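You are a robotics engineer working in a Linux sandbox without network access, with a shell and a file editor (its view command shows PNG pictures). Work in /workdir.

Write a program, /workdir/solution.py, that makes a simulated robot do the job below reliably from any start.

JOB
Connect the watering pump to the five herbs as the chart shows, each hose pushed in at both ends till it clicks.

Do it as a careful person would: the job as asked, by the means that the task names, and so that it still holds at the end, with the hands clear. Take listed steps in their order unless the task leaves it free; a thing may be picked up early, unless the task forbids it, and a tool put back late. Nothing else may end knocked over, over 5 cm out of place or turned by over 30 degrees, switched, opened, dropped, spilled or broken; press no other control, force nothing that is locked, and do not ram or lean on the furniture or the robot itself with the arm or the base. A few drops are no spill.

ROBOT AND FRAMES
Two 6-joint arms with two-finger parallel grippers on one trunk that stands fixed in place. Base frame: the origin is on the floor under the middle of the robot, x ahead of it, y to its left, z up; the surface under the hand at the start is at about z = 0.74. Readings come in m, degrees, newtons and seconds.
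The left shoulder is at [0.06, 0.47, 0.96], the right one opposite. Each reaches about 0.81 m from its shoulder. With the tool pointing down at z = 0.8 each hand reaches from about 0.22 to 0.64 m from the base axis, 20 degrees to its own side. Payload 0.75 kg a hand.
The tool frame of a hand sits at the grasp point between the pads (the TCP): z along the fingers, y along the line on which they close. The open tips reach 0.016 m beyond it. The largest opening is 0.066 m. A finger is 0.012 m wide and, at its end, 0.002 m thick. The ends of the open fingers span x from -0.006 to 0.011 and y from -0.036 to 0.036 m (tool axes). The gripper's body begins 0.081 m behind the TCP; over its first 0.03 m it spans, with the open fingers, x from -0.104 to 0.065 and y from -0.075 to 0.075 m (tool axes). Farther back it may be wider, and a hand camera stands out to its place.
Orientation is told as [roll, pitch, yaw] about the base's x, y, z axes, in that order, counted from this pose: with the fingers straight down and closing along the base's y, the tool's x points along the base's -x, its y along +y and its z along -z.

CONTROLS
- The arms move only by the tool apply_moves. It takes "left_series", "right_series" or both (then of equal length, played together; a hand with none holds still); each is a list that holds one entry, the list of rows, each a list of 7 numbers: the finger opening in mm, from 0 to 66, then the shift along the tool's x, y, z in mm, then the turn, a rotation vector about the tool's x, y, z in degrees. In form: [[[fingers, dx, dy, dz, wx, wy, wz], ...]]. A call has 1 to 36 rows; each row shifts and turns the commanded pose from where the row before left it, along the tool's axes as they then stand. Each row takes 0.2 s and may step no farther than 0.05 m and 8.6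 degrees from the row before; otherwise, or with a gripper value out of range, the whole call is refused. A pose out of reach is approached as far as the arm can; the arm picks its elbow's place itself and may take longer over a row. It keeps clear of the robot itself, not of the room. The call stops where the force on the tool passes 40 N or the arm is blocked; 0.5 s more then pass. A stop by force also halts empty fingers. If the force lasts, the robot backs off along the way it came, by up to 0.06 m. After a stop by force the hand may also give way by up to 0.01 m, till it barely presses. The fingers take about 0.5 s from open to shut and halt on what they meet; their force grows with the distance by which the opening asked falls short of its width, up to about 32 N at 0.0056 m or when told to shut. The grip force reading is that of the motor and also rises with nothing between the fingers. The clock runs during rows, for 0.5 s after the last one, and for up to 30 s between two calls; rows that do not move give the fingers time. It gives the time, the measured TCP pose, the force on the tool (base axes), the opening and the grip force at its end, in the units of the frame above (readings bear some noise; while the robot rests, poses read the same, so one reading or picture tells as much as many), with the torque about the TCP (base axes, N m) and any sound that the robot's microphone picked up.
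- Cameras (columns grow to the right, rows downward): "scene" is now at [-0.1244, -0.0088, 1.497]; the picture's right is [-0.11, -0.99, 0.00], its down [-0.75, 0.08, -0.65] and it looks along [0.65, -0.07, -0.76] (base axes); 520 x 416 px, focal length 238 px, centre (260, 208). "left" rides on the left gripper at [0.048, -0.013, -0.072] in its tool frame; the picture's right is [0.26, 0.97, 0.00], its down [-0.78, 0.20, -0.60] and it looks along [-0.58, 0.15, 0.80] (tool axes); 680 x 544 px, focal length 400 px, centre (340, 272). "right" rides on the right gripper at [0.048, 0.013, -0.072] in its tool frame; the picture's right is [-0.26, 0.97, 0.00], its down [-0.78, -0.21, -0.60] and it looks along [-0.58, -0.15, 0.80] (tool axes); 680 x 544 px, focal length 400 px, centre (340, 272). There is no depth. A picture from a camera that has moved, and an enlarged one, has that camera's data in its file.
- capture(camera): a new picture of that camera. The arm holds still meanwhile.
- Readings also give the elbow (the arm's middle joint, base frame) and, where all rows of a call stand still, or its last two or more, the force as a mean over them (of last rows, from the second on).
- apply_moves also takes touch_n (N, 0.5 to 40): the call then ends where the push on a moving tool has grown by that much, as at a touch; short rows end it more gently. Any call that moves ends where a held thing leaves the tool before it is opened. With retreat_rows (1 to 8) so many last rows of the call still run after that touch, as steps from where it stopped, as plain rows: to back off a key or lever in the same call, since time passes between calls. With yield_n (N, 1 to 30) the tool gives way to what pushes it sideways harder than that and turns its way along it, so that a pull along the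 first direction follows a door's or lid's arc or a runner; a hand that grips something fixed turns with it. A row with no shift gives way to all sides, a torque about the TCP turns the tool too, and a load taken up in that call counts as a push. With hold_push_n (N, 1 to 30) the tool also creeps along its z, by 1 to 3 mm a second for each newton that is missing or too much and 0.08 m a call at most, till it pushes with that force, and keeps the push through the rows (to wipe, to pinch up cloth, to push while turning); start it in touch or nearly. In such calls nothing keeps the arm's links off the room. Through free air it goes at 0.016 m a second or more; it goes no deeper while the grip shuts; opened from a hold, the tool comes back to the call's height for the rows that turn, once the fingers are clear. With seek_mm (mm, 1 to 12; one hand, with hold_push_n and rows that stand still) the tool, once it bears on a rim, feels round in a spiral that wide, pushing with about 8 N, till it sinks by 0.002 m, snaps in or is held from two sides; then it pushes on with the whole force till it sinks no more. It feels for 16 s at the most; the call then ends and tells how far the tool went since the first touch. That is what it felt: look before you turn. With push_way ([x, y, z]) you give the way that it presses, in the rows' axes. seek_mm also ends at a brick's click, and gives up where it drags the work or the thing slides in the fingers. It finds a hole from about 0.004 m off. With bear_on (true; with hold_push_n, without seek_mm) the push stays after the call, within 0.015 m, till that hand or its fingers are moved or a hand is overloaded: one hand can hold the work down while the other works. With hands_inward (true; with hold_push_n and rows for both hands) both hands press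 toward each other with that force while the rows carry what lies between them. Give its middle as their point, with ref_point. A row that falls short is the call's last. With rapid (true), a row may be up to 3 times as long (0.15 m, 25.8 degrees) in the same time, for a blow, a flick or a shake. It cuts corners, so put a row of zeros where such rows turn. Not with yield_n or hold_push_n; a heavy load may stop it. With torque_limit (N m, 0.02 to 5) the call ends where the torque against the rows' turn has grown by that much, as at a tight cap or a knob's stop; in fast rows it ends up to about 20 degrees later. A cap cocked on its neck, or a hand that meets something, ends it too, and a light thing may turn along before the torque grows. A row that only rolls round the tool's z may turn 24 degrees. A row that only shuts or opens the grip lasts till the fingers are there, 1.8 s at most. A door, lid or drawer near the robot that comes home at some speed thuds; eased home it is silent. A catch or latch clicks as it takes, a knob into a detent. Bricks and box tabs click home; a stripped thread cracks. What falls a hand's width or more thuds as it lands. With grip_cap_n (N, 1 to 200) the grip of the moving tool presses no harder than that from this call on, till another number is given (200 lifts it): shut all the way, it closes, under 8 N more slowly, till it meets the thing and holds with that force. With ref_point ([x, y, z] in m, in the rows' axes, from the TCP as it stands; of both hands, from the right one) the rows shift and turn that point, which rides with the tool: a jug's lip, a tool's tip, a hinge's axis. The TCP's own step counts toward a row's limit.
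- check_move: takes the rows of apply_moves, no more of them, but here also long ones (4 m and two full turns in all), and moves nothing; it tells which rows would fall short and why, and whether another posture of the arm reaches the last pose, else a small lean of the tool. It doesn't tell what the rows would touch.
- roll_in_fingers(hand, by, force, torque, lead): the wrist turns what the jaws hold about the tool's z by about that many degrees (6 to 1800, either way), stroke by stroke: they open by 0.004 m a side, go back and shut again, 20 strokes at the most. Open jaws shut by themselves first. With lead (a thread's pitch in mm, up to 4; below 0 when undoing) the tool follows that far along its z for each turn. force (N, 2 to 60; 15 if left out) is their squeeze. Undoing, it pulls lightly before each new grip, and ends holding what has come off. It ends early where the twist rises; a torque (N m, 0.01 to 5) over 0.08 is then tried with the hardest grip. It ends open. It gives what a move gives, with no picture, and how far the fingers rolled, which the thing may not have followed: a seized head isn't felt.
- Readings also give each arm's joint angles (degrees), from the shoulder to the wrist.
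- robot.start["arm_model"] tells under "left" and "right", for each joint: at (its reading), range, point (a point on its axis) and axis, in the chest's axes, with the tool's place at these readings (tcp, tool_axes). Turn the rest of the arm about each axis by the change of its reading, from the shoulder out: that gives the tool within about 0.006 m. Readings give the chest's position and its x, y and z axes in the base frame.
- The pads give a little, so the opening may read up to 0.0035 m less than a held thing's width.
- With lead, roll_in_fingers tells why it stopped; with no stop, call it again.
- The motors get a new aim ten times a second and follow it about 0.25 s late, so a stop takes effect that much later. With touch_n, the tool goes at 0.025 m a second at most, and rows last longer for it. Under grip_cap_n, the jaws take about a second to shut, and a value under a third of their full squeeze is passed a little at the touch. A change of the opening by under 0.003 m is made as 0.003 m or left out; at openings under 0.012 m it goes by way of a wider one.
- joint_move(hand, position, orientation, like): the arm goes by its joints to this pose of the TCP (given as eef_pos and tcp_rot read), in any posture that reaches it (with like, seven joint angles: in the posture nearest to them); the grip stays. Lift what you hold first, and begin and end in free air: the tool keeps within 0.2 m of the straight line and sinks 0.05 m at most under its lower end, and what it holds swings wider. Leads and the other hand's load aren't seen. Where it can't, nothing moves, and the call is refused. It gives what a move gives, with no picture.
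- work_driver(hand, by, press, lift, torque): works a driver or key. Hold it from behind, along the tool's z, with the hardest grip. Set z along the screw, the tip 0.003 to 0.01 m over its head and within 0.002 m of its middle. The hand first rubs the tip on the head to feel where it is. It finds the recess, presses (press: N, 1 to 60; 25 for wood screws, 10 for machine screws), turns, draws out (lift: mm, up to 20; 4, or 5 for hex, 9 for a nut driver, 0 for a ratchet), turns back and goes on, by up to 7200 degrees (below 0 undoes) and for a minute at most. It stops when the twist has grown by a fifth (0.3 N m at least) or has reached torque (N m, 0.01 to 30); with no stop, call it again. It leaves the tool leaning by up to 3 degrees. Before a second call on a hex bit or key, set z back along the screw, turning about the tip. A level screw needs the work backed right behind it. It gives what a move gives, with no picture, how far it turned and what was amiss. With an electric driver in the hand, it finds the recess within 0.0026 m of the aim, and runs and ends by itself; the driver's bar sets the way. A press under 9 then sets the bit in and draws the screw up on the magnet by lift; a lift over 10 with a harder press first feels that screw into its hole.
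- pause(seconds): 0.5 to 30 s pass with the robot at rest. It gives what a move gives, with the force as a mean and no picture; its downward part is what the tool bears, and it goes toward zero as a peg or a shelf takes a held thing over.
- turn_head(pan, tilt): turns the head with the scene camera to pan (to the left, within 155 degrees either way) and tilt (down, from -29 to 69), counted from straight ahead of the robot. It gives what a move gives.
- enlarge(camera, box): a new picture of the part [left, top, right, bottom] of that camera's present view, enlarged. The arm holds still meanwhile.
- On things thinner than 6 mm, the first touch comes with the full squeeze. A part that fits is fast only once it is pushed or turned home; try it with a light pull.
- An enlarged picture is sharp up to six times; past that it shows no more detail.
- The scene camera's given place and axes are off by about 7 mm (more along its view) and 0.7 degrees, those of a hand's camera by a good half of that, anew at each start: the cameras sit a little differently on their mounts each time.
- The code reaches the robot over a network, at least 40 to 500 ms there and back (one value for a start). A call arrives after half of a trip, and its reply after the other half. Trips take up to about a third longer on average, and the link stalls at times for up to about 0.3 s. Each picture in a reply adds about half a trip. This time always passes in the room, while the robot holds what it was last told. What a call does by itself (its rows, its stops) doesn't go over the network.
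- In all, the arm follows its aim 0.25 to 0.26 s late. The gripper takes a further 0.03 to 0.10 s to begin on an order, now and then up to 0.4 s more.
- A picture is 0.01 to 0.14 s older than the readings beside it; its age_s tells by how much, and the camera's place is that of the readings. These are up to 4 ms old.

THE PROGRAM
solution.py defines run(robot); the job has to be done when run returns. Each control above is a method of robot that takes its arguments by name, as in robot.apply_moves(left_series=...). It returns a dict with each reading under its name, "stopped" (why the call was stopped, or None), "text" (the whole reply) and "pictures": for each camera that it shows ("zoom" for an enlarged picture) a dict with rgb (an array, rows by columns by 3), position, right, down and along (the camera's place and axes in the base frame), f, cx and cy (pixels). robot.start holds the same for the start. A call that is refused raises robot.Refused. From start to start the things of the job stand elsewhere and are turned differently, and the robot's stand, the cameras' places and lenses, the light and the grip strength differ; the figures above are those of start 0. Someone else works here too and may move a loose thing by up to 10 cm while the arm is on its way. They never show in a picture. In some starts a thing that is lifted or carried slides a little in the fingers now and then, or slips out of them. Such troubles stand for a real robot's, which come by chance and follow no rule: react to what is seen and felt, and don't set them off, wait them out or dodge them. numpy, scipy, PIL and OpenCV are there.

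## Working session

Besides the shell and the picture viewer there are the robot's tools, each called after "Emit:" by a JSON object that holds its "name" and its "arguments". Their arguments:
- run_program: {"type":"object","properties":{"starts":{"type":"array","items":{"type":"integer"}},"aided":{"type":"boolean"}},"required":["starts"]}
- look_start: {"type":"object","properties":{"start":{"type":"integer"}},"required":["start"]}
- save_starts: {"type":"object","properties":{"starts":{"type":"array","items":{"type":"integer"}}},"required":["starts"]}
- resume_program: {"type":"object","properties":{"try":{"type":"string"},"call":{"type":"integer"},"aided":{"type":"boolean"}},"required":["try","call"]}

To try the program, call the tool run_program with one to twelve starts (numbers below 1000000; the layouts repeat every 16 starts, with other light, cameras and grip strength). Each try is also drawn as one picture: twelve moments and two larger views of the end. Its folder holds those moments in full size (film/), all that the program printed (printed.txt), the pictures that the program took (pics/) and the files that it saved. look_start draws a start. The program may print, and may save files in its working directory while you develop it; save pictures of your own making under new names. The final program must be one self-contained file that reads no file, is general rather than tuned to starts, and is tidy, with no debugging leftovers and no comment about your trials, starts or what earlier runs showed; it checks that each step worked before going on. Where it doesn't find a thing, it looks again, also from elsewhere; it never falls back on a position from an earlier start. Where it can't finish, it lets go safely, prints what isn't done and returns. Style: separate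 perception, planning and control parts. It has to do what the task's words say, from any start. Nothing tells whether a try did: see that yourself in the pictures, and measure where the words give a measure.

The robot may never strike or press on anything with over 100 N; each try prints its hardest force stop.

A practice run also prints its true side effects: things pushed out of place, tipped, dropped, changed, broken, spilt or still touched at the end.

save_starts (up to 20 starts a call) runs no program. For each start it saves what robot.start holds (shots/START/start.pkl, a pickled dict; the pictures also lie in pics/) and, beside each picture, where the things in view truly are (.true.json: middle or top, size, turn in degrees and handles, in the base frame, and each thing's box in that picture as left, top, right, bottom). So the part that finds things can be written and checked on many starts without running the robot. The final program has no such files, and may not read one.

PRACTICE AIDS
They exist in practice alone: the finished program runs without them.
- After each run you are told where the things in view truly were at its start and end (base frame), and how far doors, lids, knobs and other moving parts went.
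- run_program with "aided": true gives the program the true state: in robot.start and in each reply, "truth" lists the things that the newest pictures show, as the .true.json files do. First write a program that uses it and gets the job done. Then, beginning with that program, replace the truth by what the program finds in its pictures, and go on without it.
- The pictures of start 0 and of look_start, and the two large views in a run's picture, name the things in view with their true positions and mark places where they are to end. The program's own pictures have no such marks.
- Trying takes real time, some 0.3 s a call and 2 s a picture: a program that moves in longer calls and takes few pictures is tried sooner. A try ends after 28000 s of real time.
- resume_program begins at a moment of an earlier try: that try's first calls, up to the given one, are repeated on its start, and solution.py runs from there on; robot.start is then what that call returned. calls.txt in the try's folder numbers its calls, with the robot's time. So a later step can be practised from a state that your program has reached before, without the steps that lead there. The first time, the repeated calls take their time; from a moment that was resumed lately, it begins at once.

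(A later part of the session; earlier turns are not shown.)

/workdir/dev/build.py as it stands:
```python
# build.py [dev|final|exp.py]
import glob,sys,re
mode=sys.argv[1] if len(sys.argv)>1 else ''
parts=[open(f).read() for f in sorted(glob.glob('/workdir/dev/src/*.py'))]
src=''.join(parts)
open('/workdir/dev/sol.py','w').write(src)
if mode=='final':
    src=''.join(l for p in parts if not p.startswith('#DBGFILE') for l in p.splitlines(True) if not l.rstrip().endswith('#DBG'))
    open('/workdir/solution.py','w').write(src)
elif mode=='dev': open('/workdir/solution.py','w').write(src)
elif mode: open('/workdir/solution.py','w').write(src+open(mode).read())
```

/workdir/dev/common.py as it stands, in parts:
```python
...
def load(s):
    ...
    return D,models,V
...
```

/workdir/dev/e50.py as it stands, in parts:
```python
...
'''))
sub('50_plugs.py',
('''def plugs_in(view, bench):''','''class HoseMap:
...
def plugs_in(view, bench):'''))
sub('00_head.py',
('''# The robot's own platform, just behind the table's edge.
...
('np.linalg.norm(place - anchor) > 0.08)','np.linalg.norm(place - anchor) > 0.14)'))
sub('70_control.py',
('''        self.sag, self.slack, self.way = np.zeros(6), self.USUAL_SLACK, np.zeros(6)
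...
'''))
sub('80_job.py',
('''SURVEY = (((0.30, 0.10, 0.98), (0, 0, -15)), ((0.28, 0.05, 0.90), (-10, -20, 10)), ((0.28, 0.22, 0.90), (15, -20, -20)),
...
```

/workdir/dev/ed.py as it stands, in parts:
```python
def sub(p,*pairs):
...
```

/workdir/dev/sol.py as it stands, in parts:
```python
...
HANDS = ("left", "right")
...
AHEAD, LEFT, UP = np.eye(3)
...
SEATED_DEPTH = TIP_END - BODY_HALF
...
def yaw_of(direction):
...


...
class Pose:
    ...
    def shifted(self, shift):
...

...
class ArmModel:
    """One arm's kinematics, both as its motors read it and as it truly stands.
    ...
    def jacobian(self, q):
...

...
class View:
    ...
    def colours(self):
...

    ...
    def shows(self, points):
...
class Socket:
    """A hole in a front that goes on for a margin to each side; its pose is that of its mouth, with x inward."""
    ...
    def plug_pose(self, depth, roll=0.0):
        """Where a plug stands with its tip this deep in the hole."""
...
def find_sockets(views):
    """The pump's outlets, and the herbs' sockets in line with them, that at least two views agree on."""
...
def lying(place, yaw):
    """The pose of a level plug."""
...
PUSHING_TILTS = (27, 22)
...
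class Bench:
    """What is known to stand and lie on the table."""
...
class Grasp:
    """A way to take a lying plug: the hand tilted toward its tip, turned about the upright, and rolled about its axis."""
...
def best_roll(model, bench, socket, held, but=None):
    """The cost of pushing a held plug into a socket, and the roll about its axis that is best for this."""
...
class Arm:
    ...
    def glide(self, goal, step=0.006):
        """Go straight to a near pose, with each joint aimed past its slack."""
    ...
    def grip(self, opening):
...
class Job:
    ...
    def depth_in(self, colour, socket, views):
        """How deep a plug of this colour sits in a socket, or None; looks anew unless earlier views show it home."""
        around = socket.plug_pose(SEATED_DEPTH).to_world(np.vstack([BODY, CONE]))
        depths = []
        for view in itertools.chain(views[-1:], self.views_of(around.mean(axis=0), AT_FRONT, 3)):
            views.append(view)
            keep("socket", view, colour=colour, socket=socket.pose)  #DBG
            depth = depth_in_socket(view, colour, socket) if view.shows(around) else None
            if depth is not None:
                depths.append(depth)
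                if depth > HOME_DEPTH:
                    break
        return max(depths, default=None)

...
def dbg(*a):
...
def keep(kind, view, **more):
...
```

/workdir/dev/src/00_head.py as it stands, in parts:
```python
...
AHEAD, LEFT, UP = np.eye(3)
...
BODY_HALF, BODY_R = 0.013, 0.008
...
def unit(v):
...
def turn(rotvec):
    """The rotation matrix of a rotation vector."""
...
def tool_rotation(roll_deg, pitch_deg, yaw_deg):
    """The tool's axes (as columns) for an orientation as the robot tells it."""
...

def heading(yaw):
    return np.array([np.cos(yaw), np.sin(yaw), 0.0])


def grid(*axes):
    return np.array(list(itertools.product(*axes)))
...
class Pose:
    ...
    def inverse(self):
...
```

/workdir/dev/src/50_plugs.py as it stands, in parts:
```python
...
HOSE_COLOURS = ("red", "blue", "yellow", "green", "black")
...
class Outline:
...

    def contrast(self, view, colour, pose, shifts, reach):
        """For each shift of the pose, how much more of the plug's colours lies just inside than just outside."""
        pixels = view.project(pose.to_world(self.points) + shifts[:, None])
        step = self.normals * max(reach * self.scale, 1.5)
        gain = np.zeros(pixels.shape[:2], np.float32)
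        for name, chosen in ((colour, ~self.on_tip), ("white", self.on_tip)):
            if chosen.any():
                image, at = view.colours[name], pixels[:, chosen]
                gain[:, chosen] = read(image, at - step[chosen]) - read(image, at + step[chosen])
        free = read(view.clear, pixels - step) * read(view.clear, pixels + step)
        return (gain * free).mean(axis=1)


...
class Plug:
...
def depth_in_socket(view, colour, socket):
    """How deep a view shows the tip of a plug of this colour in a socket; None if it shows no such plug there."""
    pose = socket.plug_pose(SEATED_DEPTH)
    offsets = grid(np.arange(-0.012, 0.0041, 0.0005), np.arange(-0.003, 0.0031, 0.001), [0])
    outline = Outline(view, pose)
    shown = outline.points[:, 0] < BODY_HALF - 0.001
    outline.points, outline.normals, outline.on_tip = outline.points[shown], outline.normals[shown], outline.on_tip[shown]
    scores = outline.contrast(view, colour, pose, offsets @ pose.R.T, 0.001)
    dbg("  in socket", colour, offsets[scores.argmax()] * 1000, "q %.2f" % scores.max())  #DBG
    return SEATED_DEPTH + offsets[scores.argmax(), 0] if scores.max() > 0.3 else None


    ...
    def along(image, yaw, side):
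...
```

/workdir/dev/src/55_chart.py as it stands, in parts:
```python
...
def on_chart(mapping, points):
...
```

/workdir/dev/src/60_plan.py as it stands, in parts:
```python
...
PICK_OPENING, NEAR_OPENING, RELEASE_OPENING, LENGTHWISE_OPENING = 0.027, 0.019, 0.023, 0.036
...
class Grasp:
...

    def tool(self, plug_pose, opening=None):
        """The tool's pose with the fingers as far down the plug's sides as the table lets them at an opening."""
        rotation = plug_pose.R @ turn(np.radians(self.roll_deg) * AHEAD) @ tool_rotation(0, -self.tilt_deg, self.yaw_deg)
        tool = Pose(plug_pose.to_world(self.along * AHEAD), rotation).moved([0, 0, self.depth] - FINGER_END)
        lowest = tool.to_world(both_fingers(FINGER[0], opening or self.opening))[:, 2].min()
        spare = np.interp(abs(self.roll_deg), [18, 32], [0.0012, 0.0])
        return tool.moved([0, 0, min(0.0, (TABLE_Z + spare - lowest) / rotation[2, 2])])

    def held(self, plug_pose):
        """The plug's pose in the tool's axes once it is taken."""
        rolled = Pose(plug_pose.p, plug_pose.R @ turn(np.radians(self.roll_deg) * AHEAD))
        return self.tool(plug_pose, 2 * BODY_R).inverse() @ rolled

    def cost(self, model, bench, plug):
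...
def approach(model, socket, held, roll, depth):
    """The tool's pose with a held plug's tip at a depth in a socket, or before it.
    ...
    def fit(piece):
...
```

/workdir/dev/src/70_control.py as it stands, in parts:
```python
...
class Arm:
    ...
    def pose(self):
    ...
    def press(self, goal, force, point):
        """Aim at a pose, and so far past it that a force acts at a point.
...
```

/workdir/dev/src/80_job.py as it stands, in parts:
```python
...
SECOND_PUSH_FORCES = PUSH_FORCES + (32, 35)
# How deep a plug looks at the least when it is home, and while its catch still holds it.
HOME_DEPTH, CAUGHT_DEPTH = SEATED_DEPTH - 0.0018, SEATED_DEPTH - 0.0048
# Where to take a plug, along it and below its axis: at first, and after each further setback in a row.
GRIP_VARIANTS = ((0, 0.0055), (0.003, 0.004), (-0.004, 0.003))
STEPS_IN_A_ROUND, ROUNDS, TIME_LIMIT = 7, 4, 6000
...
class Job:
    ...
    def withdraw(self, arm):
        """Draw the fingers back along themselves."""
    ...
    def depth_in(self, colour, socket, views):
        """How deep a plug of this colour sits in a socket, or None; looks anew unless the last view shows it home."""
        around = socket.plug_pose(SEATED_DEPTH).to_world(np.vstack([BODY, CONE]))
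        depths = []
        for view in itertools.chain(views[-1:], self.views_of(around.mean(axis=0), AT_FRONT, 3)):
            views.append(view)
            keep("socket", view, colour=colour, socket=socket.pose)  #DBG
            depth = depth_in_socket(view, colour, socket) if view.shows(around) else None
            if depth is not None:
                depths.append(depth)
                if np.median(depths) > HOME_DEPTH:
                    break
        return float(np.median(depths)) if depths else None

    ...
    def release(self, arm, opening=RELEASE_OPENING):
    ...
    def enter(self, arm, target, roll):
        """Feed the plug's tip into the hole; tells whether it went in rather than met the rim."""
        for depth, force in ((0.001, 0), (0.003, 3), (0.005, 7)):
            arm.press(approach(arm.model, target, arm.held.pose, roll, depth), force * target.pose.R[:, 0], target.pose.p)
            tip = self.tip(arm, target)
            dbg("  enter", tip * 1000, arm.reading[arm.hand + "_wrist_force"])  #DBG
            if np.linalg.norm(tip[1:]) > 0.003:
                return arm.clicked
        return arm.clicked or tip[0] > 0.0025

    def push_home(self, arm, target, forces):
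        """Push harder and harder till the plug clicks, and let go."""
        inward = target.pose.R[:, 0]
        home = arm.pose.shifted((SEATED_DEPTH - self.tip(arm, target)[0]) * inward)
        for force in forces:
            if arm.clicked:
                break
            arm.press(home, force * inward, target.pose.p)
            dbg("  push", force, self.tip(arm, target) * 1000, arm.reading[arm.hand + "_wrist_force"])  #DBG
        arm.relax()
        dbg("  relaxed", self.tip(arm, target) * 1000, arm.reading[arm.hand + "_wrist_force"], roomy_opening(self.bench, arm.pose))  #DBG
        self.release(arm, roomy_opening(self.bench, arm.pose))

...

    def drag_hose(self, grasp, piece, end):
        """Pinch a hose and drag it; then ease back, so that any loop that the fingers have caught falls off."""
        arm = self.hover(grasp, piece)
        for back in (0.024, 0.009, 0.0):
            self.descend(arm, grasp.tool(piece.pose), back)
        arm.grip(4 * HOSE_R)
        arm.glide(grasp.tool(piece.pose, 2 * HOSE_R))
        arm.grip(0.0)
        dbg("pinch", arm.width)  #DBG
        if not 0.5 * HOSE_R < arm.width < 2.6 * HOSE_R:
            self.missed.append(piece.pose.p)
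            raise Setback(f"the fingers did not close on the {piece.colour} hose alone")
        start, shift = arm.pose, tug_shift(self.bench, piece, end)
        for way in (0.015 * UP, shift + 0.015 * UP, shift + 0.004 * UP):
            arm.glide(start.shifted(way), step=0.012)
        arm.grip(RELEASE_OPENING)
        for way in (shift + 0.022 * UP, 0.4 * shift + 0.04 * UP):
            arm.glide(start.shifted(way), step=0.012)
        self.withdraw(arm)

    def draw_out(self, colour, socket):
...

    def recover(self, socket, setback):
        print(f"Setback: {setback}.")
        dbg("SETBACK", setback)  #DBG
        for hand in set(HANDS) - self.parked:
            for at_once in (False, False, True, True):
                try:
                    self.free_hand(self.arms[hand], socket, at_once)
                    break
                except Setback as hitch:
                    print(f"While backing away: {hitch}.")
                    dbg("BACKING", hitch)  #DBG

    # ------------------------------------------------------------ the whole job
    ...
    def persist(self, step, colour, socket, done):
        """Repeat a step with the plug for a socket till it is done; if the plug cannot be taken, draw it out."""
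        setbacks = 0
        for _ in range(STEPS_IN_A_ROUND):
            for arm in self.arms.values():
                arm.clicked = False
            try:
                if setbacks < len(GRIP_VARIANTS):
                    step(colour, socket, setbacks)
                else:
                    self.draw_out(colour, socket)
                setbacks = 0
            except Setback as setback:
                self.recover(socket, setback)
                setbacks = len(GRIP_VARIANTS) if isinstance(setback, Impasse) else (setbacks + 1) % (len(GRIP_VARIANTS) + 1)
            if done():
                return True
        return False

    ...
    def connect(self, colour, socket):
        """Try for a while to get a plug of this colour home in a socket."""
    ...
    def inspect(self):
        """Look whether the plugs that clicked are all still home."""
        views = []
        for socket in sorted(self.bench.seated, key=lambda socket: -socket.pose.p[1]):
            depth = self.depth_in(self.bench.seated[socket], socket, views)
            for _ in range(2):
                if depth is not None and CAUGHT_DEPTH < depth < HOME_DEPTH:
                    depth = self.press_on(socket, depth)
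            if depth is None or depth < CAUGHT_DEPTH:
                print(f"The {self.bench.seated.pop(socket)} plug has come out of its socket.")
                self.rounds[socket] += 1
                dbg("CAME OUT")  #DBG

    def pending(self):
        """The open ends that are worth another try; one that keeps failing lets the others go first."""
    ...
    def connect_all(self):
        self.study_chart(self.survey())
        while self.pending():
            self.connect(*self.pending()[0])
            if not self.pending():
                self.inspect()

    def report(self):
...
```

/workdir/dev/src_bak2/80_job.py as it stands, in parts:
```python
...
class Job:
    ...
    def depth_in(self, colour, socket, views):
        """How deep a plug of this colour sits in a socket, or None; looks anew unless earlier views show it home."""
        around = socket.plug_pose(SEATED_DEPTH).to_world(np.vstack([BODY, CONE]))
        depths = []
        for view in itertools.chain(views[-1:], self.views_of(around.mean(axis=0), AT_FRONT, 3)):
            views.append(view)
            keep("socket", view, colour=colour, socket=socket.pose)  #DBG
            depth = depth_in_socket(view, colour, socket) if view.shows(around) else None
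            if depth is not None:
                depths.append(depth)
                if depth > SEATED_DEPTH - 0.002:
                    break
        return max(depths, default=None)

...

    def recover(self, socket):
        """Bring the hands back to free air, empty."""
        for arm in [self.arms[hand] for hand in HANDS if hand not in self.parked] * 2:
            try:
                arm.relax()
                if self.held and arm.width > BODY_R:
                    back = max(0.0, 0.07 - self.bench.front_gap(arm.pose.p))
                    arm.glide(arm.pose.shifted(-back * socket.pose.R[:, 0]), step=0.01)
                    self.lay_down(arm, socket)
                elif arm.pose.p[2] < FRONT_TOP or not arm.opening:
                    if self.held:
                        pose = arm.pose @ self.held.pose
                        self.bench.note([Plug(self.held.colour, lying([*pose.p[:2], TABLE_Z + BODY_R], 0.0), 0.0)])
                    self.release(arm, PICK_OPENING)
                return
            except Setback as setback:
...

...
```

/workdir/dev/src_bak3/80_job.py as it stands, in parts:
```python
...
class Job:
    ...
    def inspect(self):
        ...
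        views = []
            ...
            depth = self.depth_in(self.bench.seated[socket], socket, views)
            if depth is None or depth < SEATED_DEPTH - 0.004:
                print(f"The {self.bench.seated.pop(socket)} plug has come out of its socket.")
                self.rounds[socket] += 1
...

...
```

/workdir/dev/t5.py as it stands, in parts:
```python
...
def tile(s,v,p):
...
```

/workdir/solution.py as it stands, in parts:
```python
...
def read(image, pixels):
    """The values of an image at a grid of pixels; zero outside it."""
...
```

```bash
cd /workdir/dev; cp src_bak5/60_plan.py src/60_plan.py; cp src_bak5/80_job.py src/80_job.py; python - <<'E'
from ed import *
sub('80_job.py',
('''    def drag_hose(self, grasp, piece, end):
''','''    def drag_hose(self, grasp, piece, end):
        """Pinch a hose and drag it; then ease back, so that any loop that the fingers have caught falls off."""
'''),
('''            arm.glide(start.shifted(way), step=0.012)
        self.release(arm)
''','''            arm.glide(start.shifted(way), step=0.012)
        arm.grip(RELEASE_OPENING)
        for way in (shift + 0.022 * UP, 0.4 * shift + 0.04 * UP):
            arm.glide(start.shifted(way), step=0.012)
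        self.withdraw(arm)
'''),
('''                if depth > SEATED_DEPTH - 0.002:
''','''                if depth > HOME_DEPTH:
'''),
('''            if depth is None or depth < SEATED_DEPTH - 0.004:
''','''            if depth is None or depth < CAUGHT_DEPTH:
'''),
('''or None; looks anew unless earlier views show it home."""''','''or None; looks anew unless the last view shows it home."""'''),
('''# Where to take a plug, along''','''# How deep a plug looks at the least when it is home, and while its catch still holds it.
HOME_DEPTH, CAUGHT_DEPTH = SEATED_DEPTH - 0.0018, SEATED_DEPTH - 0.0048
# Where to take a plug, along'''))
E
python build.py; cat src/30_calib.py; sed -n 40,200p src/40_sockets.py; cat src/55_chart.py
```

```text
# ============================================== perception: calibration

# Points (tool axes) on the outlines of the two open fingers, near their ends.
FINGER_OUTLINE = np.array([[0.00099, 0.03314, 0.01638], [0.00599, 0.03314, 0.01636], [-0.00315, 0.03357, 0.01168],
                           [-0.0097, 0.0353, -0.00714], [0.00923, 0.03619, 0.01274], [0.01146, 0.04083, 0.0019]])
FINGER_POINTS = np.vstack([FINGER_OUTLINE, FINGER_OUTLINE * [1, -1, 1]])


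def finger_silhouette(views):
    """The open fingers: what stays dark in all the pictures of one hand."""
    level = np.percentile([view.rgb[..., 0] for view in views], 75, axis=0).astype(np.float32)
    level = cv2.GaussianBlur(level, (0, 0), 0.7)
    dark, light = np.percentile(level, [15, 70])
    parts, count = ndimage.label(cv2.morphologyEx((level < (dark + light) / 2).astype(np.uint8),
                                                  cv2.MORPH_OPEN, disc(3)))
    sizes = np.bincount(parts.ravel(), minlength=count + 1)
    sizes[0] = 0
    return np.isin(parts, np.flatnonzero(sizes > 0.03 * level.size))


def signed_distance(mask):
    distance = np.where(mask, 0.5 - ndimage.distance_transform_edt(mask), ndimage.distance_transform_edt(~mask) - 0.5)
    return ndimage.gaussian_filter(distance, 1.0)


def wood_mask(rgb):
    red, green, blue = np.moveaxis(cv2.blur(rgb, (3, 3)).astype(np.float32) + 1.0, -1, 0)
    return (red > 60) & (green > 0.62 * red) & (green < 0.99 * red) & (blue < 0.85 * green) & (blue > 0.33 * green)


class Grain:
    """The marks in the table's wood that one view shows."""

    def __init__(self, view):
        sheet = table_in_view(view, TABLE_Z, 0.0008, 0.42)
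        rgb = view.sample(view.rgb, sheet.points)
        usable = cv2.erode((view.overlooks(sheet.points, 0.42) & wood_mask(rgb)).astype(np.uint8), disc(7))
        level, weight = np.log(grey(rgb) + 20.0).astype(np.float32), usable.astype(np.float32)
        mean = cv2.GaussianBlur(level * weight, (0, 0), 10) / (cv2.GaussianBlur(weight, (0, 0), 10) + 1e-4)
        image = np.clip(128 + 700 * (level - mean) * weight, 0, 255).astype(np.uint8)
        sift = cv2.SIFT_create(2500, contrastThreshold=0.02, edgeThreshold=14, enable_precise_upscale=True)
        found = list({k.pt: k for k in sift.detect(image, cv2.erode(usable, disc(7)))}.values())
        for keypoint in found:
            keypoint.angle = 0
        self.view, self.places = view, np.zeros((0, 2), np.float32)
        if len(found) >= 20:
            found, looks = sift.compute(image, found)
            self.looks = np.sqrt(looks / (looks.sum(axis=1, keepdims=True) + 1e-6))
            points = sheet.at([k.pt for k in found])
            self.places, self.pixels = points[:, :2].astype(np.float32), view.project(points)

    def shared_with(self, other):
        """The pixels in both views of the marks that they share, or None."""
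        here, there = self.places, other.places
        if not len(here) or not len(there):
            return None
        likeness = self.looks @ other.looks.T
        for axis in (0, 1):
            likeness[np.abs(here[:, None, axis] - there[:, axis]) > 0.06] = 0
        rows, best = np.arange(len(here)), likeness.argmax(axis=1)
        mutual, top = likeness.argmax(axis=0)[best] == rows, likeness[rows, best]
        likeness[rows, best] = 0
        good = np.flatnonzero(mutual & (top > 0.85) & (1 - top < 0.7 * (1 - likeness.max(axis=1))))
        if len(good) < 14:
            return None
        _, agree = cv2.findHomography(here[good], there[best[good]], cv2.RANSAC, 0.001)
        if agree is None or agree.sum() < 14:
            return None
        good = good[agree.ravel() > 0]
        good = good[np.linspace(0, len(good) - 1, min(len(good), 60)).astype(int)]
        return self.pixels[good], other.pixels[best[good]]


class Calibration:
    """Finds the arms' errors from things that must lie at one place in all pictures."""

    def __init__(self, models):
        self.models = models
        self.grains, self.pairs, self.fingers = [], [], []

    def add_grain(self, view):
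        grain = Grain(view)
        for other in self.grains:
            shared = grain.shared_with(other)
            if shared is not None:
                self.pairs.append((view, shared[0], other.view, shared[1]))
        self.grains.append(grain)

    def add_fingers(self, views):
        """Take the outline of the open fingers from several views of one hand."""
        silhouette = finger_silhouette(views)
        self.fingers.append((views[0], signed_distance(silhouette)))
        for view in views:
            view.clear = cv2.erode((~silhouette).astype(np.uint8), disc(7))

    def grain_misses(self):
        return np.concatenate([(a.on_level(here, TABLE_Z) - b.on_level(there, TABLE_Z))[:, :2]
                               for a, here, b, there in self.pairs])

    def finger_misses(self):
        return np.concatenate([bilinear(distance, view.project(view.tool.to_world(FINGER_POINTS)))
                               for view, distance in self.fingers])

    def adopt(self, errors):
        for model, error in zip(self.models.values(), np.split(errors, len(self.models))):
            model.error = error
        for grain in self.grains:
            grain.view.place()

    def solve(self):
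        """Fit both arms' errors; gives the median miss that is left."""
        spread = np.tile(ArmModel.ERROR_SPREAD, len(self.models))

        def misses(scaled):
            self.adopt(scaled * spread)
            return np.r_[self.grain_misses().ravel() / 0.0006, self.finger_misses() / 0.5, scaled]

        scaled = np.concatenate([model.error for model in self.models.values()]) / spread
        for outlier, rounds in ((20.0, 8), (1.0, 20)):
            scaled = least_squares(misses, scaled, loss="soft_l1", f_scale=outlier, max_nfev=rounds, ftol=1e-4).x
        self.adopt(scaled * spread)
        return float(np.median(np.linalg.norm(self.grain_misses(), axis=1)))



def groups_of(places, gap):
    """The places in groups, within each of which no gap is wider than this."""
    if len(places) < 2:
        return [places] * len(places)
    labels = fclusterdata(places, gap, "distance", method="single")
    return [places[labels == label] for label in np.unique(labels)]


def row_of_sockets(places, margin):
    """Sockets at these places of one front, from left to right."""
    along = np.linalg.svd(places - places.mean(axis=0))[2][0]
    inward = np.cross(along * np.sign(along[1]), UP)
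    return [Socket(Pose(place, turn(yaw_of(inward) * UP)), margin) for place in sorted(places, key=lambda p: -p[1])]


def outlet_row(holes):
    """Those five of the holes that stand in a row at the pitch of the pump's outlets, or None."""
    for first, last in itertools.combinations(holes, 2):
        if abs(np.linalg.norm(last - first) - 4 * OUTLET_PITCH) < 0.005:
            far = np.linalg.norm(np.linspace(first, last, 5)[:, None] - holes, axis=-1)
            if far.min(axis=1).max() < 0.003:
                return holes[far.argmin(axis=1)]
    return None


def has_label(socket, views):
    """Whether the views show a white label over this hole, and none round the hole itself."""
    shares = []
    for view in views:
        areas = [socket.patch(rise, (0.05, 0.016), 0.002).points for rise in (LABEL_RISE, 0.0)]
        if all(view.sample(view.clear, area).all() for area in areas):
            label, front = (view.sample(view.colours["white"], area).mean() for area in areas)
            shares.append(label - front)
    return bool(shares) and np.median(shares) > 0.2


def find_sockets(views):
    """The pump's outlets, and the herbs' sockets in line with them, that at least two views agree on."""
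    sights = np.vstack([view.on_level(dark_spots(view), SOCKET_Z) for view in views])
    groups = sorted(groups_of(sights, 0.004), key=len, reverse=True)
    holes = np.array([np.median(group, axis=0) for group in groups if len(group) >= 2])
    row = outlet_row(holes)
    if row is None:
        return [], []
    outlets = row_of_sockets(row, PUMP_MARGIN)
    pump, labelled, herbs = outlets[2].pose, [], []
    for hole in holes:
        behind, aside, _ = np.abs(pump.to_local(hole))
        apart = aside > 3 * OUTLET_PITCH and all(np.linalg.norm(hole - other) > PLANTER_MARGIN for other in labelled)
        if apart and behind < 0.04 and has_label(Socket(Pose(hole, pump.R)), views):
            labelled.append(hole)
    for group in groups_of(np.array(labelled[:len(outlets)]), 0.11):
        herbs += row_of_sockets(group, PLANTER_MARGIN) if len(group) > 1 else [Socket(Pose(group[0], pump.R))]
    return outlets, sorted(herbs, key=lambda socket: -socket.pose.p[1])


def sight_socket(view, pose, free):
    """Where a close view shows the hole that is expected at a pose, in the plane of its front; None if it doesn't.

    `free` is one where nothing in the hand is in the way.
    """
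    level = np.log(cv2.GaussianBlur(view.rgb[..., 0].astype(np.float32), (0, 0), 0.7) + 8.0)
    inner, outer = (ring(0.0, SOCKET_R + margin, 32) for margin in (-0.0006, 0.0006))
    middle = np.zeros(3)
    for step, count in ((0.0005, 16), (0.0001, 7)):
        shifts = middle + step * grid([0], range(-count, count + 1), range(-count, count + 1))
        inside, outside = (pose.to_world(shifts[:, None] + points) for points in (inner, outer))
        shown = view.sample(free, inside) * view.sample(free, outside)
        rise = np.tanh(view.sample(level, outside) - view.sample(level, inside))
        scores = (rise * shown).sum(axis=1) / np.maximum(shown.sum(axis=1), 24)
        middle = shifts[scores > scores.max() - 0.01].mean(axis=0) if step < 0.0005 else shifts[scores.argmax()]
    return pose.to_world(middle) if scores.max() > 0.3 else None


def fuse_sights(known, rays):
    """The likeliest place of a hole that was known roughly and then seen along rays; later rays count more."""
    weight = np.diag(1 / np.array([0.0015, 0.0015, 0.0008]) ** 2)
    pull = weight @ known
    for age, (origin, ray) in enumerate(reversed(rays)):
        across = (np.eye(3) - np.outer(ray, ray)) / (0.0003 + 0.0002 * age) ** 2
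        weight, pull = weight + across, pull + across @ origin
    return np.linalg.solve(weight, pull)


# ==================================================== perception: the chart

def ink_of(rgb, stroke):
    """The share of the light that is left where marks no thicker than this darken their ground, in each colour."""
    light = cv2.GaussianBlur(rgb, (0, 0), 0.7).astype(np.float32) + 3.0
    return light / cv2.morphologyEx(light, cv2.MORPH_CLOSE, np.ones((stroke, stroke), np.uint8))


def lettering(rgb):
    """The writing on a patch, cut to its extent and brought to one size and strength; None if there is none."""
    ink = 1 - ink_of(rgb, len(rgb) // 3 | 1)[..., 0]
    parts, _ = ndimage.label(ink > max(0.12, 0.45 * np.percentile(ink, 99)))
    for index in np.unique(np.r_[parts[0], parts[-1], parts[:, 0], parts[:, -1]]):
        parts[parts == index] = 0
    letters = [box for box in ndimage.find_objects(parts) if box and box[0].stop - box[0].start > len(rgb) / 4]
    if not letters:
        return None
    rows, columns = (slice(min(span.start for span in spans), max(span.stop for span in spans)) for spans in zip(*letters))
    image = cv2.GaussianBlur(cv2.resize(ink[rows, columns], (64, 20), interpolation=cv2.INTER_AREA), (0, 0), 1.0)
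    return unit(image.ravel() - image.mean())


def read_sign(sheet, views):
    """The writing on a part of a front, as each view gives it that shows all of it."""
    found = [lettering(rgb) for rgb, seen in (view.flatten(sheet) for view in views) if seen.all()]
    return [writing for writing in found if writing is not None]


def read_numbers(outlets, views):
    return {socket: read_sign(socket.patch(NUMBER_RISE, NUMBER_SIZE, 0.0005), views) for socket in outlets}


def read_labels(herbs, views):
    return {socket: read_sign(socket.patch(LABEL_RISE, LABEL_SIZE, 0.0005), views) for socket in herbs}


def coloured_bars(view):
    """The straight bars in a view, each with its colour and the pixels of its left and right end."""
    left = ink_of(view.rgb, 31)
    parts, _ = ndimage.label((left.min(axis=-1) < 0.6) & (view.clear > 0))
    bars = []
    for index, box in enumerate(ndimage.find_objects(parts), 1):
        part = parts[box] == index
        pixels = np.argwhere(part)[:, ::-1] + [box[1].start, box[0].start]
        if len(pixels) < 100:
            continue
        middle = pixels.mean(axis=0)
        spread, axes = np.linalg.eigh(np.cov(pixels.T))
        thickness, length = np.sqrt(12 * spread)
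        if 5 < length / max(thickness, 1) < 16 and len(pixels) > 0.6 * thickness * length:
            ends = middle + np.outer(np.percentile((pixels - middle) @ axes[:, 1], [0.5, 99.5]), axes[:, 1])
            shares = tint_shares(255 * np.median(left[box][part], axis=0))
            tint = max(set(shares) - {"wood"}, key=shares.get)
            leftward = np.cross(*view.rays(ends))[2] > 0
            bars.append(("black" if tint == "grey" else tint, ends[::-1] if leftward else ends))
    return bars


def chart_bars(view):
    """The colours of the chart's bars from the top down, and the mapping from the chart to the picture; or None.

    On the chart each bar runs from 0 to 1, and the rows are 1 apart.
    """
    bars = sorted(coloured_bars(view), key=lambda bar: -view.rays(bar[1].mean(axis=0))[2])
    corners = grid(range(len(HOSE_COLOURS)), (0, 1))[:, ::-1].astype(np.float32)
    for stack in itertools.product(*([i for i, bar in enumerate(bars) if bar[0] == c] for c in HOSE_COLOURS)):
        ends = np.vstack([bars[i][1] for i in sorted(stack)])
        mapping = cv2.findHomography(corners, ends)[0]
        if mapping is not None and np.abs(on_chart(mapping, corners) - ends).max() < 0.04 * np.linalg.norm(ends[1] - ends[0]):
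            return [bars[i][0] for i in sorted(stack)], mapping
    return None


def on_chart(mapping, points):
    return cv2.perspectiveTransform(points.reshape(-1, 1, 2).astype(np.float32), mapping).reshape(points.shape)


def chart_cell(view, mapping, row, span):
    """The writing in a row of the chart between two places along it; None if there is none in sight."""
    points = np.stack(np.meshgrid(np.arange(*span, 0.004), row + np.linspace(-0.6, 0.6, 54)), axis=-1)
    return lettering(read(view.rgb, on_chart(mapping, points)))


def chart_column(views, span):
    """For each hose colour, the writing in its row of the chart as each view gives it that shows it."""
    column = {colour: [] for colour in HOSE_COLOURS}
    for view in views:
        colours, mapping = chart_bars(view) or ((), None)
        for row, colour in enumerate(colours):
            writing = chart_cell(view, mapping, row, span)
            column[colour] += [] if writing is None else [writing]
    return column


def match_signs(column, signs):
    """For each row of a column, the socket whose sign says the same; None unless that is plain for all."""
    likeness = np.array([[max((a @ b for a, b in itertools.product(cell, sign)), default=0.0)
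                          for sign in signs.values()] for cell in column.values()])
    dbg("likeness", np.round(100 * likeness).astype(int).tolist())  #DBG
    rows, best = linear_sum_assignment(-likeness)
    plain = (likeness.argmax(axis=1) == best).all() and likeness[rows, best].min() > 0.75
    return [list(signs)[index] for index in best] if plain else None


def read_chart(views, numbers, labels):
    """For each hose colour its outlet and its herb's socket, given their signs; empty if the views do not tell."""
    outlets = match_signs(chart_column(views, (-0.36, -0.06)), numbers)
    herbs = match_signs(chart_column(views, (1.03, 1.8)), labels)
    return dict(zip(HOSE_COLOURS, zip(outlets, herbs))) if outlets and herbs else {}
```

```bash
cd /workdir/dev; python build.py final; cat > lint.py <<'E'
import ast,re,collections,builtins,symtable
src=open('/workdir/solution.py').read(); T=ast.parse(src)
uses=collections.Counter()
for n in ast.walk(T):
    if isinstance(n,ast.Name) and isinstance(n.ctx,ast.Load): uses[n.id]+=1
    if isinstance(n,ast.Attribute) and isinstance(n.ctx,ast.Load): uses[n.attr]+=1
defs=set()
for n in ast.walk(T):
    if isinstance(n,(ast.FunctionDef,ast.ClassDef)): defs.add(n.name)
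    if isinstance(n,ast.Name) and isinstance(n.ctx,ast.Store): defs.add(n.id)
    if isinstance(n,ast.Attribute) and isinstance(n.ctx,ast.Store): defs.add(n.attr)
    if isinstance(n,ast.alias): defs.add((n.asname or n.name).split('.')[0])
    if isinstance(n,ast.arg): defs.add(n.arg)
    if isinstance(n,ast.ExceptHandler) and n.name: defs.add(n.name)
print('unused',sorted(d for d in defs if not uses[d] and not d.startswith('__')))
print('undefined',sorted({n.id for n in ast.walk(T) if isinstance(n,ast.Name) and n.id not in defs and not hasattr(builtins,n.id)}))
for f in ast.walk(T):
    if isinstance(f,ast.FunctionDef):
        st={n.id for n in ast.walk(f) if isinstance(n,ast.Name) and isinstance(n.ctx,ast.Store)}|{a.arg for a in f.args.args}
        ld={n.id for n in ast.walk(f) if isinstance(n,ast.Name) and isinstance(n.ctx,ast.Load)}
        if st-ld-{'_','self'}: print('unused local',f.name,st-ld-{'_','self'})
for i,l in enumerate(src.splitlines(),1):
    if len(l)>120 or l!=l.rstrip(): print(i,len(l),l.strip()[:140])
print(len(src.splitlines()),'lines', re.findall(r'dbg|DBG|truth|pickle|open\(',src))
E
python lint.py
```

```text
unused ['_', 'heading']
undefined []
814 121 """Move a plug's pose, by about this spread in its own axes, onto the nearest edges; also gives how well they fit."""
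876 122 outline.points, outline.normals, outline.on_tip = outline.points[shown], outline.normals[shown], outline.on_tip[shown]
893 121 things = np.max([view.colours[other] * (0.3 if other == "black" != colour else 1) for other in HOSE_COLOURS], axis=0)
903 122 scores = np.array([along(own, yaw, 0) - np.max([along(things, yaw, side) for side in sides], axis=0) for yaw in yaws])
920 124 """Add what a view shows. A coloured mark goes only where the table is seen bare, for one thing may hide another."""
947 122 seated = [(colour, unit(socket.plug_pose(SEATED_DEPTH).p - view.camera.p)) for socket, colour in bench.seated.items()]
970 123 rows, columns = (slice(min(span.start for span in spans), max(span.stop for span in spans)) for spans in zip(*letters))
1021 126 if mapping is not None and np.abs(on_chart(mapping, corners) - ends).max() < 0.04 * np.linalg.norm(ends[1] - ends[0]):
1222 122 """A way to take a lying plug: the hand tilted toward its tip, turned about the upright, and rolled about its axis."""
1241 121 rotation = plug_pose.R @ turn(np.radians(self.roll_deg) * AHEAD) @ tool_rotation(0, -self.tilt_deg, self.yaw_deg)
1509 127 """The rows that lead the command through poses (None stands still), as fine as the robot takes them; and their end."""
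1593 122 torques, sideways = (self.model.jacobian(wanted).T @ np.r_[f, np.cross(point - goal.p, f)] for f in (force, LEFT))
1897 122 arm.press(approach(arm.model, target, arm.held.pose, roll, depth), force * target.pose.R[:, 0], target.pose.p)
2058 124 setbacks = len(GRIP_VARIANTS) if isinstance(setback, Impasse) else (setbacks + 1) % (len(GRIP_VARIANTS) + 1)
2121 lines []
```

```bash
cd /workdir/dev; python - <<'E'
from ed import *
sub('00_head.py',('''def heading(yaw):
    return np.array([np.cos(yaw), np.sin(yaw), 0.0])


''',''))
sub('50_plugs.py',
('''"""Move a plug's pose, by about this spread in its own axes, onto the nearest edges; also gives how well they fit."""''',
 '''"""Move a plug's pose, by about this spread in its own axes, onto the nearest edges; also gives the fit."""'''),
('''    outline.points, outline.normals, outline.on_tip = outline.points[shown], outline.normals[shown], outline.on_tip[shown]
''','''    outline.keep(outline.points[:, 0] < BODY_HALF - 0.001)
'''),
('''    shown = outline.points[:, 0] < BODY_HALF - 0.001
''',''),
('''    def contrast(self, view, colour''','''    def keep(self, chosen):
        self.points, self.normals, self.on_tip = self.points[chosen], self.normals[chosen], self.on_tip[chosen]

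    def contrast(self, view, colour'''),
('''    things = np.max([view.colours[other] * (0.3 if other == "black" != colour else 1) for other in HOSE_COLOURS], axis=0)
''','''    things = np.max([view.colours[other] * (0.3 if other == "black" != colour else 1) for other in HOSE_COLOURS],
                    axis=0)
'''),
('''    scores = np.array([along(own, yaw, 0) - np.max([along(things, yaw, side) for side in sides], axis=0) for yaw in yaws])
''','''    scores = np.array([along(own, yaw, 0) - np.max([along(things, yaw, side) for side in sides], axis=0)
                       for yaw in yaws])
'''),
('''        """Add what a view shows. A coloured mark goes only where the table is seen bare, for one thing may hide another."""
''','''        """Add what a view shows.

        A coloured mark stays till the table is seen bare there, for one thing may hide another.
        A black one, which may be just a shadow, has to be seen anew.
        """
'''),
('''    seated = [(colour, unit(socket.plug_pose(SEATED_DEPTH).p - view.camera.p)) for socket, colour in bench.seated.items()]
''','''    seated = [(colour, unit(socket.plug_pose(SEATED_DEPTH).p - view.camera.p))
              for socket, colour in bench.seated.items()]
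'''))
sub('55_chart.py',
('''    rows, columns = (slice(min(span.start for span in spans), max(span.stop for span in spans)) for spans in zip(*letters))
''','''    rows, columns = (slice(min(span.start for span in spans), max(span.stop for span in spans))
                     for spans in zip(*letters))
'''),
('''        mapping = cv2.findHomography(corners, ends)[0]
        if mapping is not None and np.abs(on_chart(mapping, corners) - ends).max() < 0.04 * np.linalg.norm(ends[1] - ends[0]):
''','''        mapping, length = cv2.findHomography(corners, ends)[0], np.linalg.norm(ends[1] - ends[0])
        if mapping is not None and np.abs(on_chart(mapping, corners) - ends).max() < 0.04 * length:
'''))
sub('60_plan.py',
('''"""A way to take a lying plug: the hand tilted toward its tip, turned about the upright, and rolled about its axis."""''',
 '''"""A way to take a lying plug: the hand tilted toward its tip, turned about the upright, rolled about its axis."""'''),
('''        rotation = plug_pose.R @ turn(np.radians(self.roll_deg) * AHEAD) @ tool_rotation(0, -self.tilt_deg, self.yaw_deg)
''','''        rotation = self.rolled(plug_pose).R @ tool_rotation(0, -self.tilt_deg, self.yaw_deg)
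'''),
('''    def tool(self, plug_pose, opening=None):''','''    def rolled(self, plug_pose):
        return Pose(plug_pose.p, plug_pose.R @ turn(np.radians(self.roll_deg) * AHEAD))

    def tool(self, plug_pose, opening=None):'''),
('''        rolled = Pose(plug_pose.p, plug_pose.R @ turn(np.radians(self.roll_deg) * AHEAD))
        return self.tool(plug_pose, 2 * BODY_R).inverse() @ rolled
''','''        return self.tool(plug_pose, 2 * BODY_R).inverse() @ self.rolled(plug_pose)
'''))
sub('70_control.py',
('''"""The rows that lead the command through poses (None stands still), as fine as the robot takes them; and their end."""''',
 '''"""The rounded rows that lead the command through poses (None stands still), and the pose at their end."""'''),
('''        torques, sideways = (self.model.jacobian(wanted).T @ np.r_[f, np.cross(point - goal.p, f)] for f in (force, LEFT))
''','''        jacobian = self.model.jacobian(wanted)
        torques, sideways = (jacobian.T @ np.r_[push, np.cross(point - goal.p, push)] for push in (force, LEFT))
'''))
sub('30_calib.py',
('''        spread = np.tile(ArmModel.ERROR_SPREAD, len(self.models))
''','''        if not self.pairs:
            return np.inf
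        spread = np.tile(ArmModel.ERROR_SPREAD, len(self.models))
'''))
sub('80_job.py',
('''        for depth, force in ((0.001, 0), (0.003, 3), (0.005, 7)):
            arm.press(approach(arm.model, target, arm.held.pose, roll, depth), force * target.pose.R[:, 0], target.pose.p)
''','''        inward = target.pose.R[:, 0]
        for depth, force in ((0.001, 0), (0.003, 3), (0.005, 7)):
            arm.press(approach(arm.model, target, arm.held.pose, roll, depth), force * inward, target.pose.p)
'''),
('''    def recover(self, socket):
''','''    def recover(self, socket, setback):
        """Tell of a setback and bring the hands back to free air."""
        print(f"Setback: {setback}.")
        dbg("SETBACK", setback)  #DBG
'''),
('''                except Setback as setback:
                    print(f"While backing away: {setback}.")
                    dbg("BACKING", setback)  #DBG
''','''                except Setback as hitch:
                    print(f"While backing away: {hitch}.")
                    dbg("BACKING", hitch)  #DBG
'''),
('''        setbacks = 0
        for _ in range(STEPS_IN_A_ROUND):''','''        setbacks, variants = 0, len(GRIP_VARIANTS)
        for _ in range(STEPS_IN_A_ROUND):'''),
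('''                if setbacks < len(GRIP_VARIANTS):''','''                if setbacks < variants:'''),
('''                print(f"Setback: {setback}.")
                dbg("SETBACK", setback)  #DBG
                self.recover(socket)
                setbacks = len(GRIP_VARIANTS) if isinstance(setback, Impasse) else (setbacks + 1) % (len(GRIP_VARIANTS) + 1)
''','''                self.recover(socket, setback)
                setbacks = variants if isinstance(setback, Impasse) else (setbacks + 1) % (variants + 1)
'''),
('''            self.connect(*self.pending()[0])
            if not self.pending():
                self.inspect()
''','''            colour, socket = self.pending()[0]
            try:
                self.connect(colour, socket)
                if not self.pending():
                    self.inspect()
            except Setback as setback:
                self.recover(socket, setback)
                self.rounds[socket] += 1
'''))
E
python build.py final; python lint.py; cat t12.py | head -50
```

```text
unused ['_']
undefined []
2139 lines []
from common import *
L=pickle.load(open('layouts.pkl','rb'))
CH=dict(red=(0,2),blue=(1,0),yellow=(2,4),black=(3,1),green=(4,3))
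for s in map(int,sys.argv[1:] or range(16)):
    D,models,V=load(s); o,h=find_sockets(V); t=time.time()
    B=Bench(o,h,{},[Plug(c,lying(p,y),1) for c,p,y in L[s][1]]); out=[]
    for c,(i,j) in CH.items():
        ps=sorted([p for p in B.loose if p.colour==c],key=lambda p:-p.pose.p[1]); ss=sorted([o[i],h[j]],key=lambda k:-k.pose.p[1])
        for p,k in zip(ps,ss):
            d=direct_grasps(models,B,p,k)
            if d and d[0][0]<3: pass
            elif d: g=d[0][1]; out.append('%s:%s%d/%d(%.0f)'%(c[:3],g.hand[0],g.tilt_deg,g.roll_deg,d[0][0]))
            else:
                r=rough_grasps(models,B,p)
                if not r: out.append(c[:3]+':NONE'); continue
                g=r[0][1]; t0=resting_place(models,B,g.hand,models[g.hand].posture(g.tool(p.pose)),g.held(p.pose),p,k,0.8)
                out.append('%s:*%s%d/%d%s(%.0f)%s->%s'%(c[:3],g.hand[0],g.tilt_deg,g.roll_deg,"y%d"%g.yaw_deg,r[0][0],(p.pose.p[:2]*1000).astype(int),None if t0 is None else ((t0@g.held(p.pose)).p[:2]*1000).astype(int)))
    print(s,'%.0fs'%(time.time()-t),*out)
```

```bash
cd /workdir/dev; python build.py; cat > t57.py <<'E'
from common import *
L=pickle.load(open('layouts.pkl','rb'))
P=[]
for s in range(16):
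    D,models,V=load(s); o,h=find_sockets(V); P.append((s,np.round(o[2].pose.p[:2],3).tolist(),round(np.degrees(yaw_of(o[2].pose.R[:,0])),1)))
    if s==0: M,O,H=models,o,h
print(P)
for x in (0.43,0.48,0.53,0.58):
    for y in (-0.15,-0.1,-0.05,0,0.05,0.1,0.15):
        d=np.array([x,y,0.78])-O[2].pose.p
        B=Bench([Socket(k.pose.shifted(d),k.margin) for k in O],[Socket(k.pose.shifted(d),k.margin) for k in H])
        pl=lying([0.3,0,0.748],0)
        print(x,y,' '.join('%5.1f'%min(best_roll(M[hd],B,k,Grasp(hd,t,0).held(pl))[0] for hd in HANDS for t in PUSHING_TILTS) for k in B.herbs[:2]+B.outlets+B.herbs[2:]))
E
time python t57.py
```

```text
[(0, [0.481, 0.005], np.float64(0.6)), (1, [0.532, 0.048], np.float64(0.1)), (2, [0.479, 0.05], np.float64(0.1)), (3, [0.48, -0.002], np.float64(-0.3)), (4, [0.479, 0.096], np.float64(-0.5)), (5, [0.535, 0.047], np.float64(-0.4)), (6, [0.481, 0.101], np.float64(0.2)), (7, [0.484, -0.096], np.float64(0.7)), (8, [0.475, 0.048], np.float64(-0.5)), (9, [0.474, 0.005], np.float64(0.8)), (10, [0.478, 0.004], np.float64(0.5)), (11, [0.475, 0.051], np.float64(-0.1)), (12, [0.477, 0.001], np.float64(0.2)), (13, [0.479, -0.106], np.float64(-0.7)), (14, [0.526, 0.053], np.float64(0.4)), (15, [0.476, -0.002], np.float64(0.1))]
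0.43 -0.15   0.0   0.0   0.0   0.0   0.0   0.0   0.0   0.4   1.4   0.9
0.43 -0.1   0.0   0.0   0.0   0.0   0.0   0.0   0.0   0.2   1.0   0.9
0.43 -0.05   0.2   0.0   0.1   0.1   0.0   0.0   0.0   0.1   0.4   1.4
0.43 0   0.2   0.0   0.0   0.0   0.5   0.0   0.0   0.0   0.2   1.0
0.43 0.05   0.7   0.2   0.0   0.0   0.0   0.3   0.0   0.0   0.1   0.4
0.43 0.1   1.1   0.2   0.0   0.0   0.0   0.0   0.0   0.0   0.0   0.2
0.43 0.15   1.7   0.7   0.0   0.0   0.0   0.0   0.0   0.0   0.0   0.1
0.48 -0.15   0.0   0.0   0.0   0.0   0.0   0.0   0.0   0.4   1.4   0.9
0.48 -0.1   0.0   0.0   0.0   0.0   0.0   0.0   0.0   0.2   1.0   0.9
0.48 -0.05   0.2   0.0   0.3   0.3   0.0   0.0   0.0   0.1   0.4   1.4
0.48 0   0.2   0.0   0.0   0.0   0.8   0.0   0.0   0.0   0.2   1.0
0.48 0.05   0.7   0.2   0.0   0.0   0.0   0.6   0.2   0.0   0.1   0.4
0.48 0.1   1.1   0.2   0.0   0.0   0.0   0.0   0.1   0.0   0.0   0.2
0.48 0.15   1.7   0.7   0.0   0.0   0.0   0.0   0.0   0.0   0.0   0.1
0.53 -0.15   0.0   0.2   0.0   0.0   0.0   0.0   0.0   0.3   1.3   0.7
0.53 -0.1   0.0   0.0   0.6   0.1   0.0   0.0   0.0   0.2   0.9   0.9
0.53 -0.05   0.2   0.0   0.9   1.0   0.2   0.0   0.0   0.0   0.3   1.3
0.53 0   0.2   0.0   0.0   0.5   1.8   0.4   0.0   0.0   0.2   0.9
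0.53 0.05   0.6   0.2   0.0   0.0   0.2   1.4   0.8   0.0   0.0   0.3
0.53 0.1   1.1   0.2   0.0   0.0   0.0   0.2   0.7   0.0   0.0   0.2
0.53 0.15   1.7   0.6   0.0   0.0   0.0   0.0   0.0   0.2   0.0   0.0
0.58 -0.15   0.0   1.3   0.6   0.2   0.0   0.0   0.0   0.2   0.7   0.4
0.58 -0.1   0.0   0.2   1.8   0.9   0.2   0.0   0.0   0.2   0.5   0.7
0.58 -0.05   0.0   0.0   2.1   2.1   1.2   0.4   0.0   0.0   0.2   0.7
0.58 0   0.2   0.0   0.8   1.6   3.4   1.6   0.8   0.0   0.2   0.5
0.58 0.05   0.4   0.0   0.0   0.5   1.3   2.6   2.0   0.0   0.0   0.2
0.58 0.1   1.0   0.2   0.0   0.0   0.2   1.0   1.9   0.3   0.0   0.2
0.58 0.15   1.2   0.4   0.0   0.0   0.0   0.2   0.7   1.4   0.0   0.0
real	0m43.756s
user	0m42.213s
sys	0m1.665s
```

```bash
cd /workdir/dev; python build.py final; python lint.py; cp /workdir/solution.py final_v1.py; rm -rf src_bak6; cp -r src src_bak6
```

```text
unused ['_']
undefined []
2139 lines []
```

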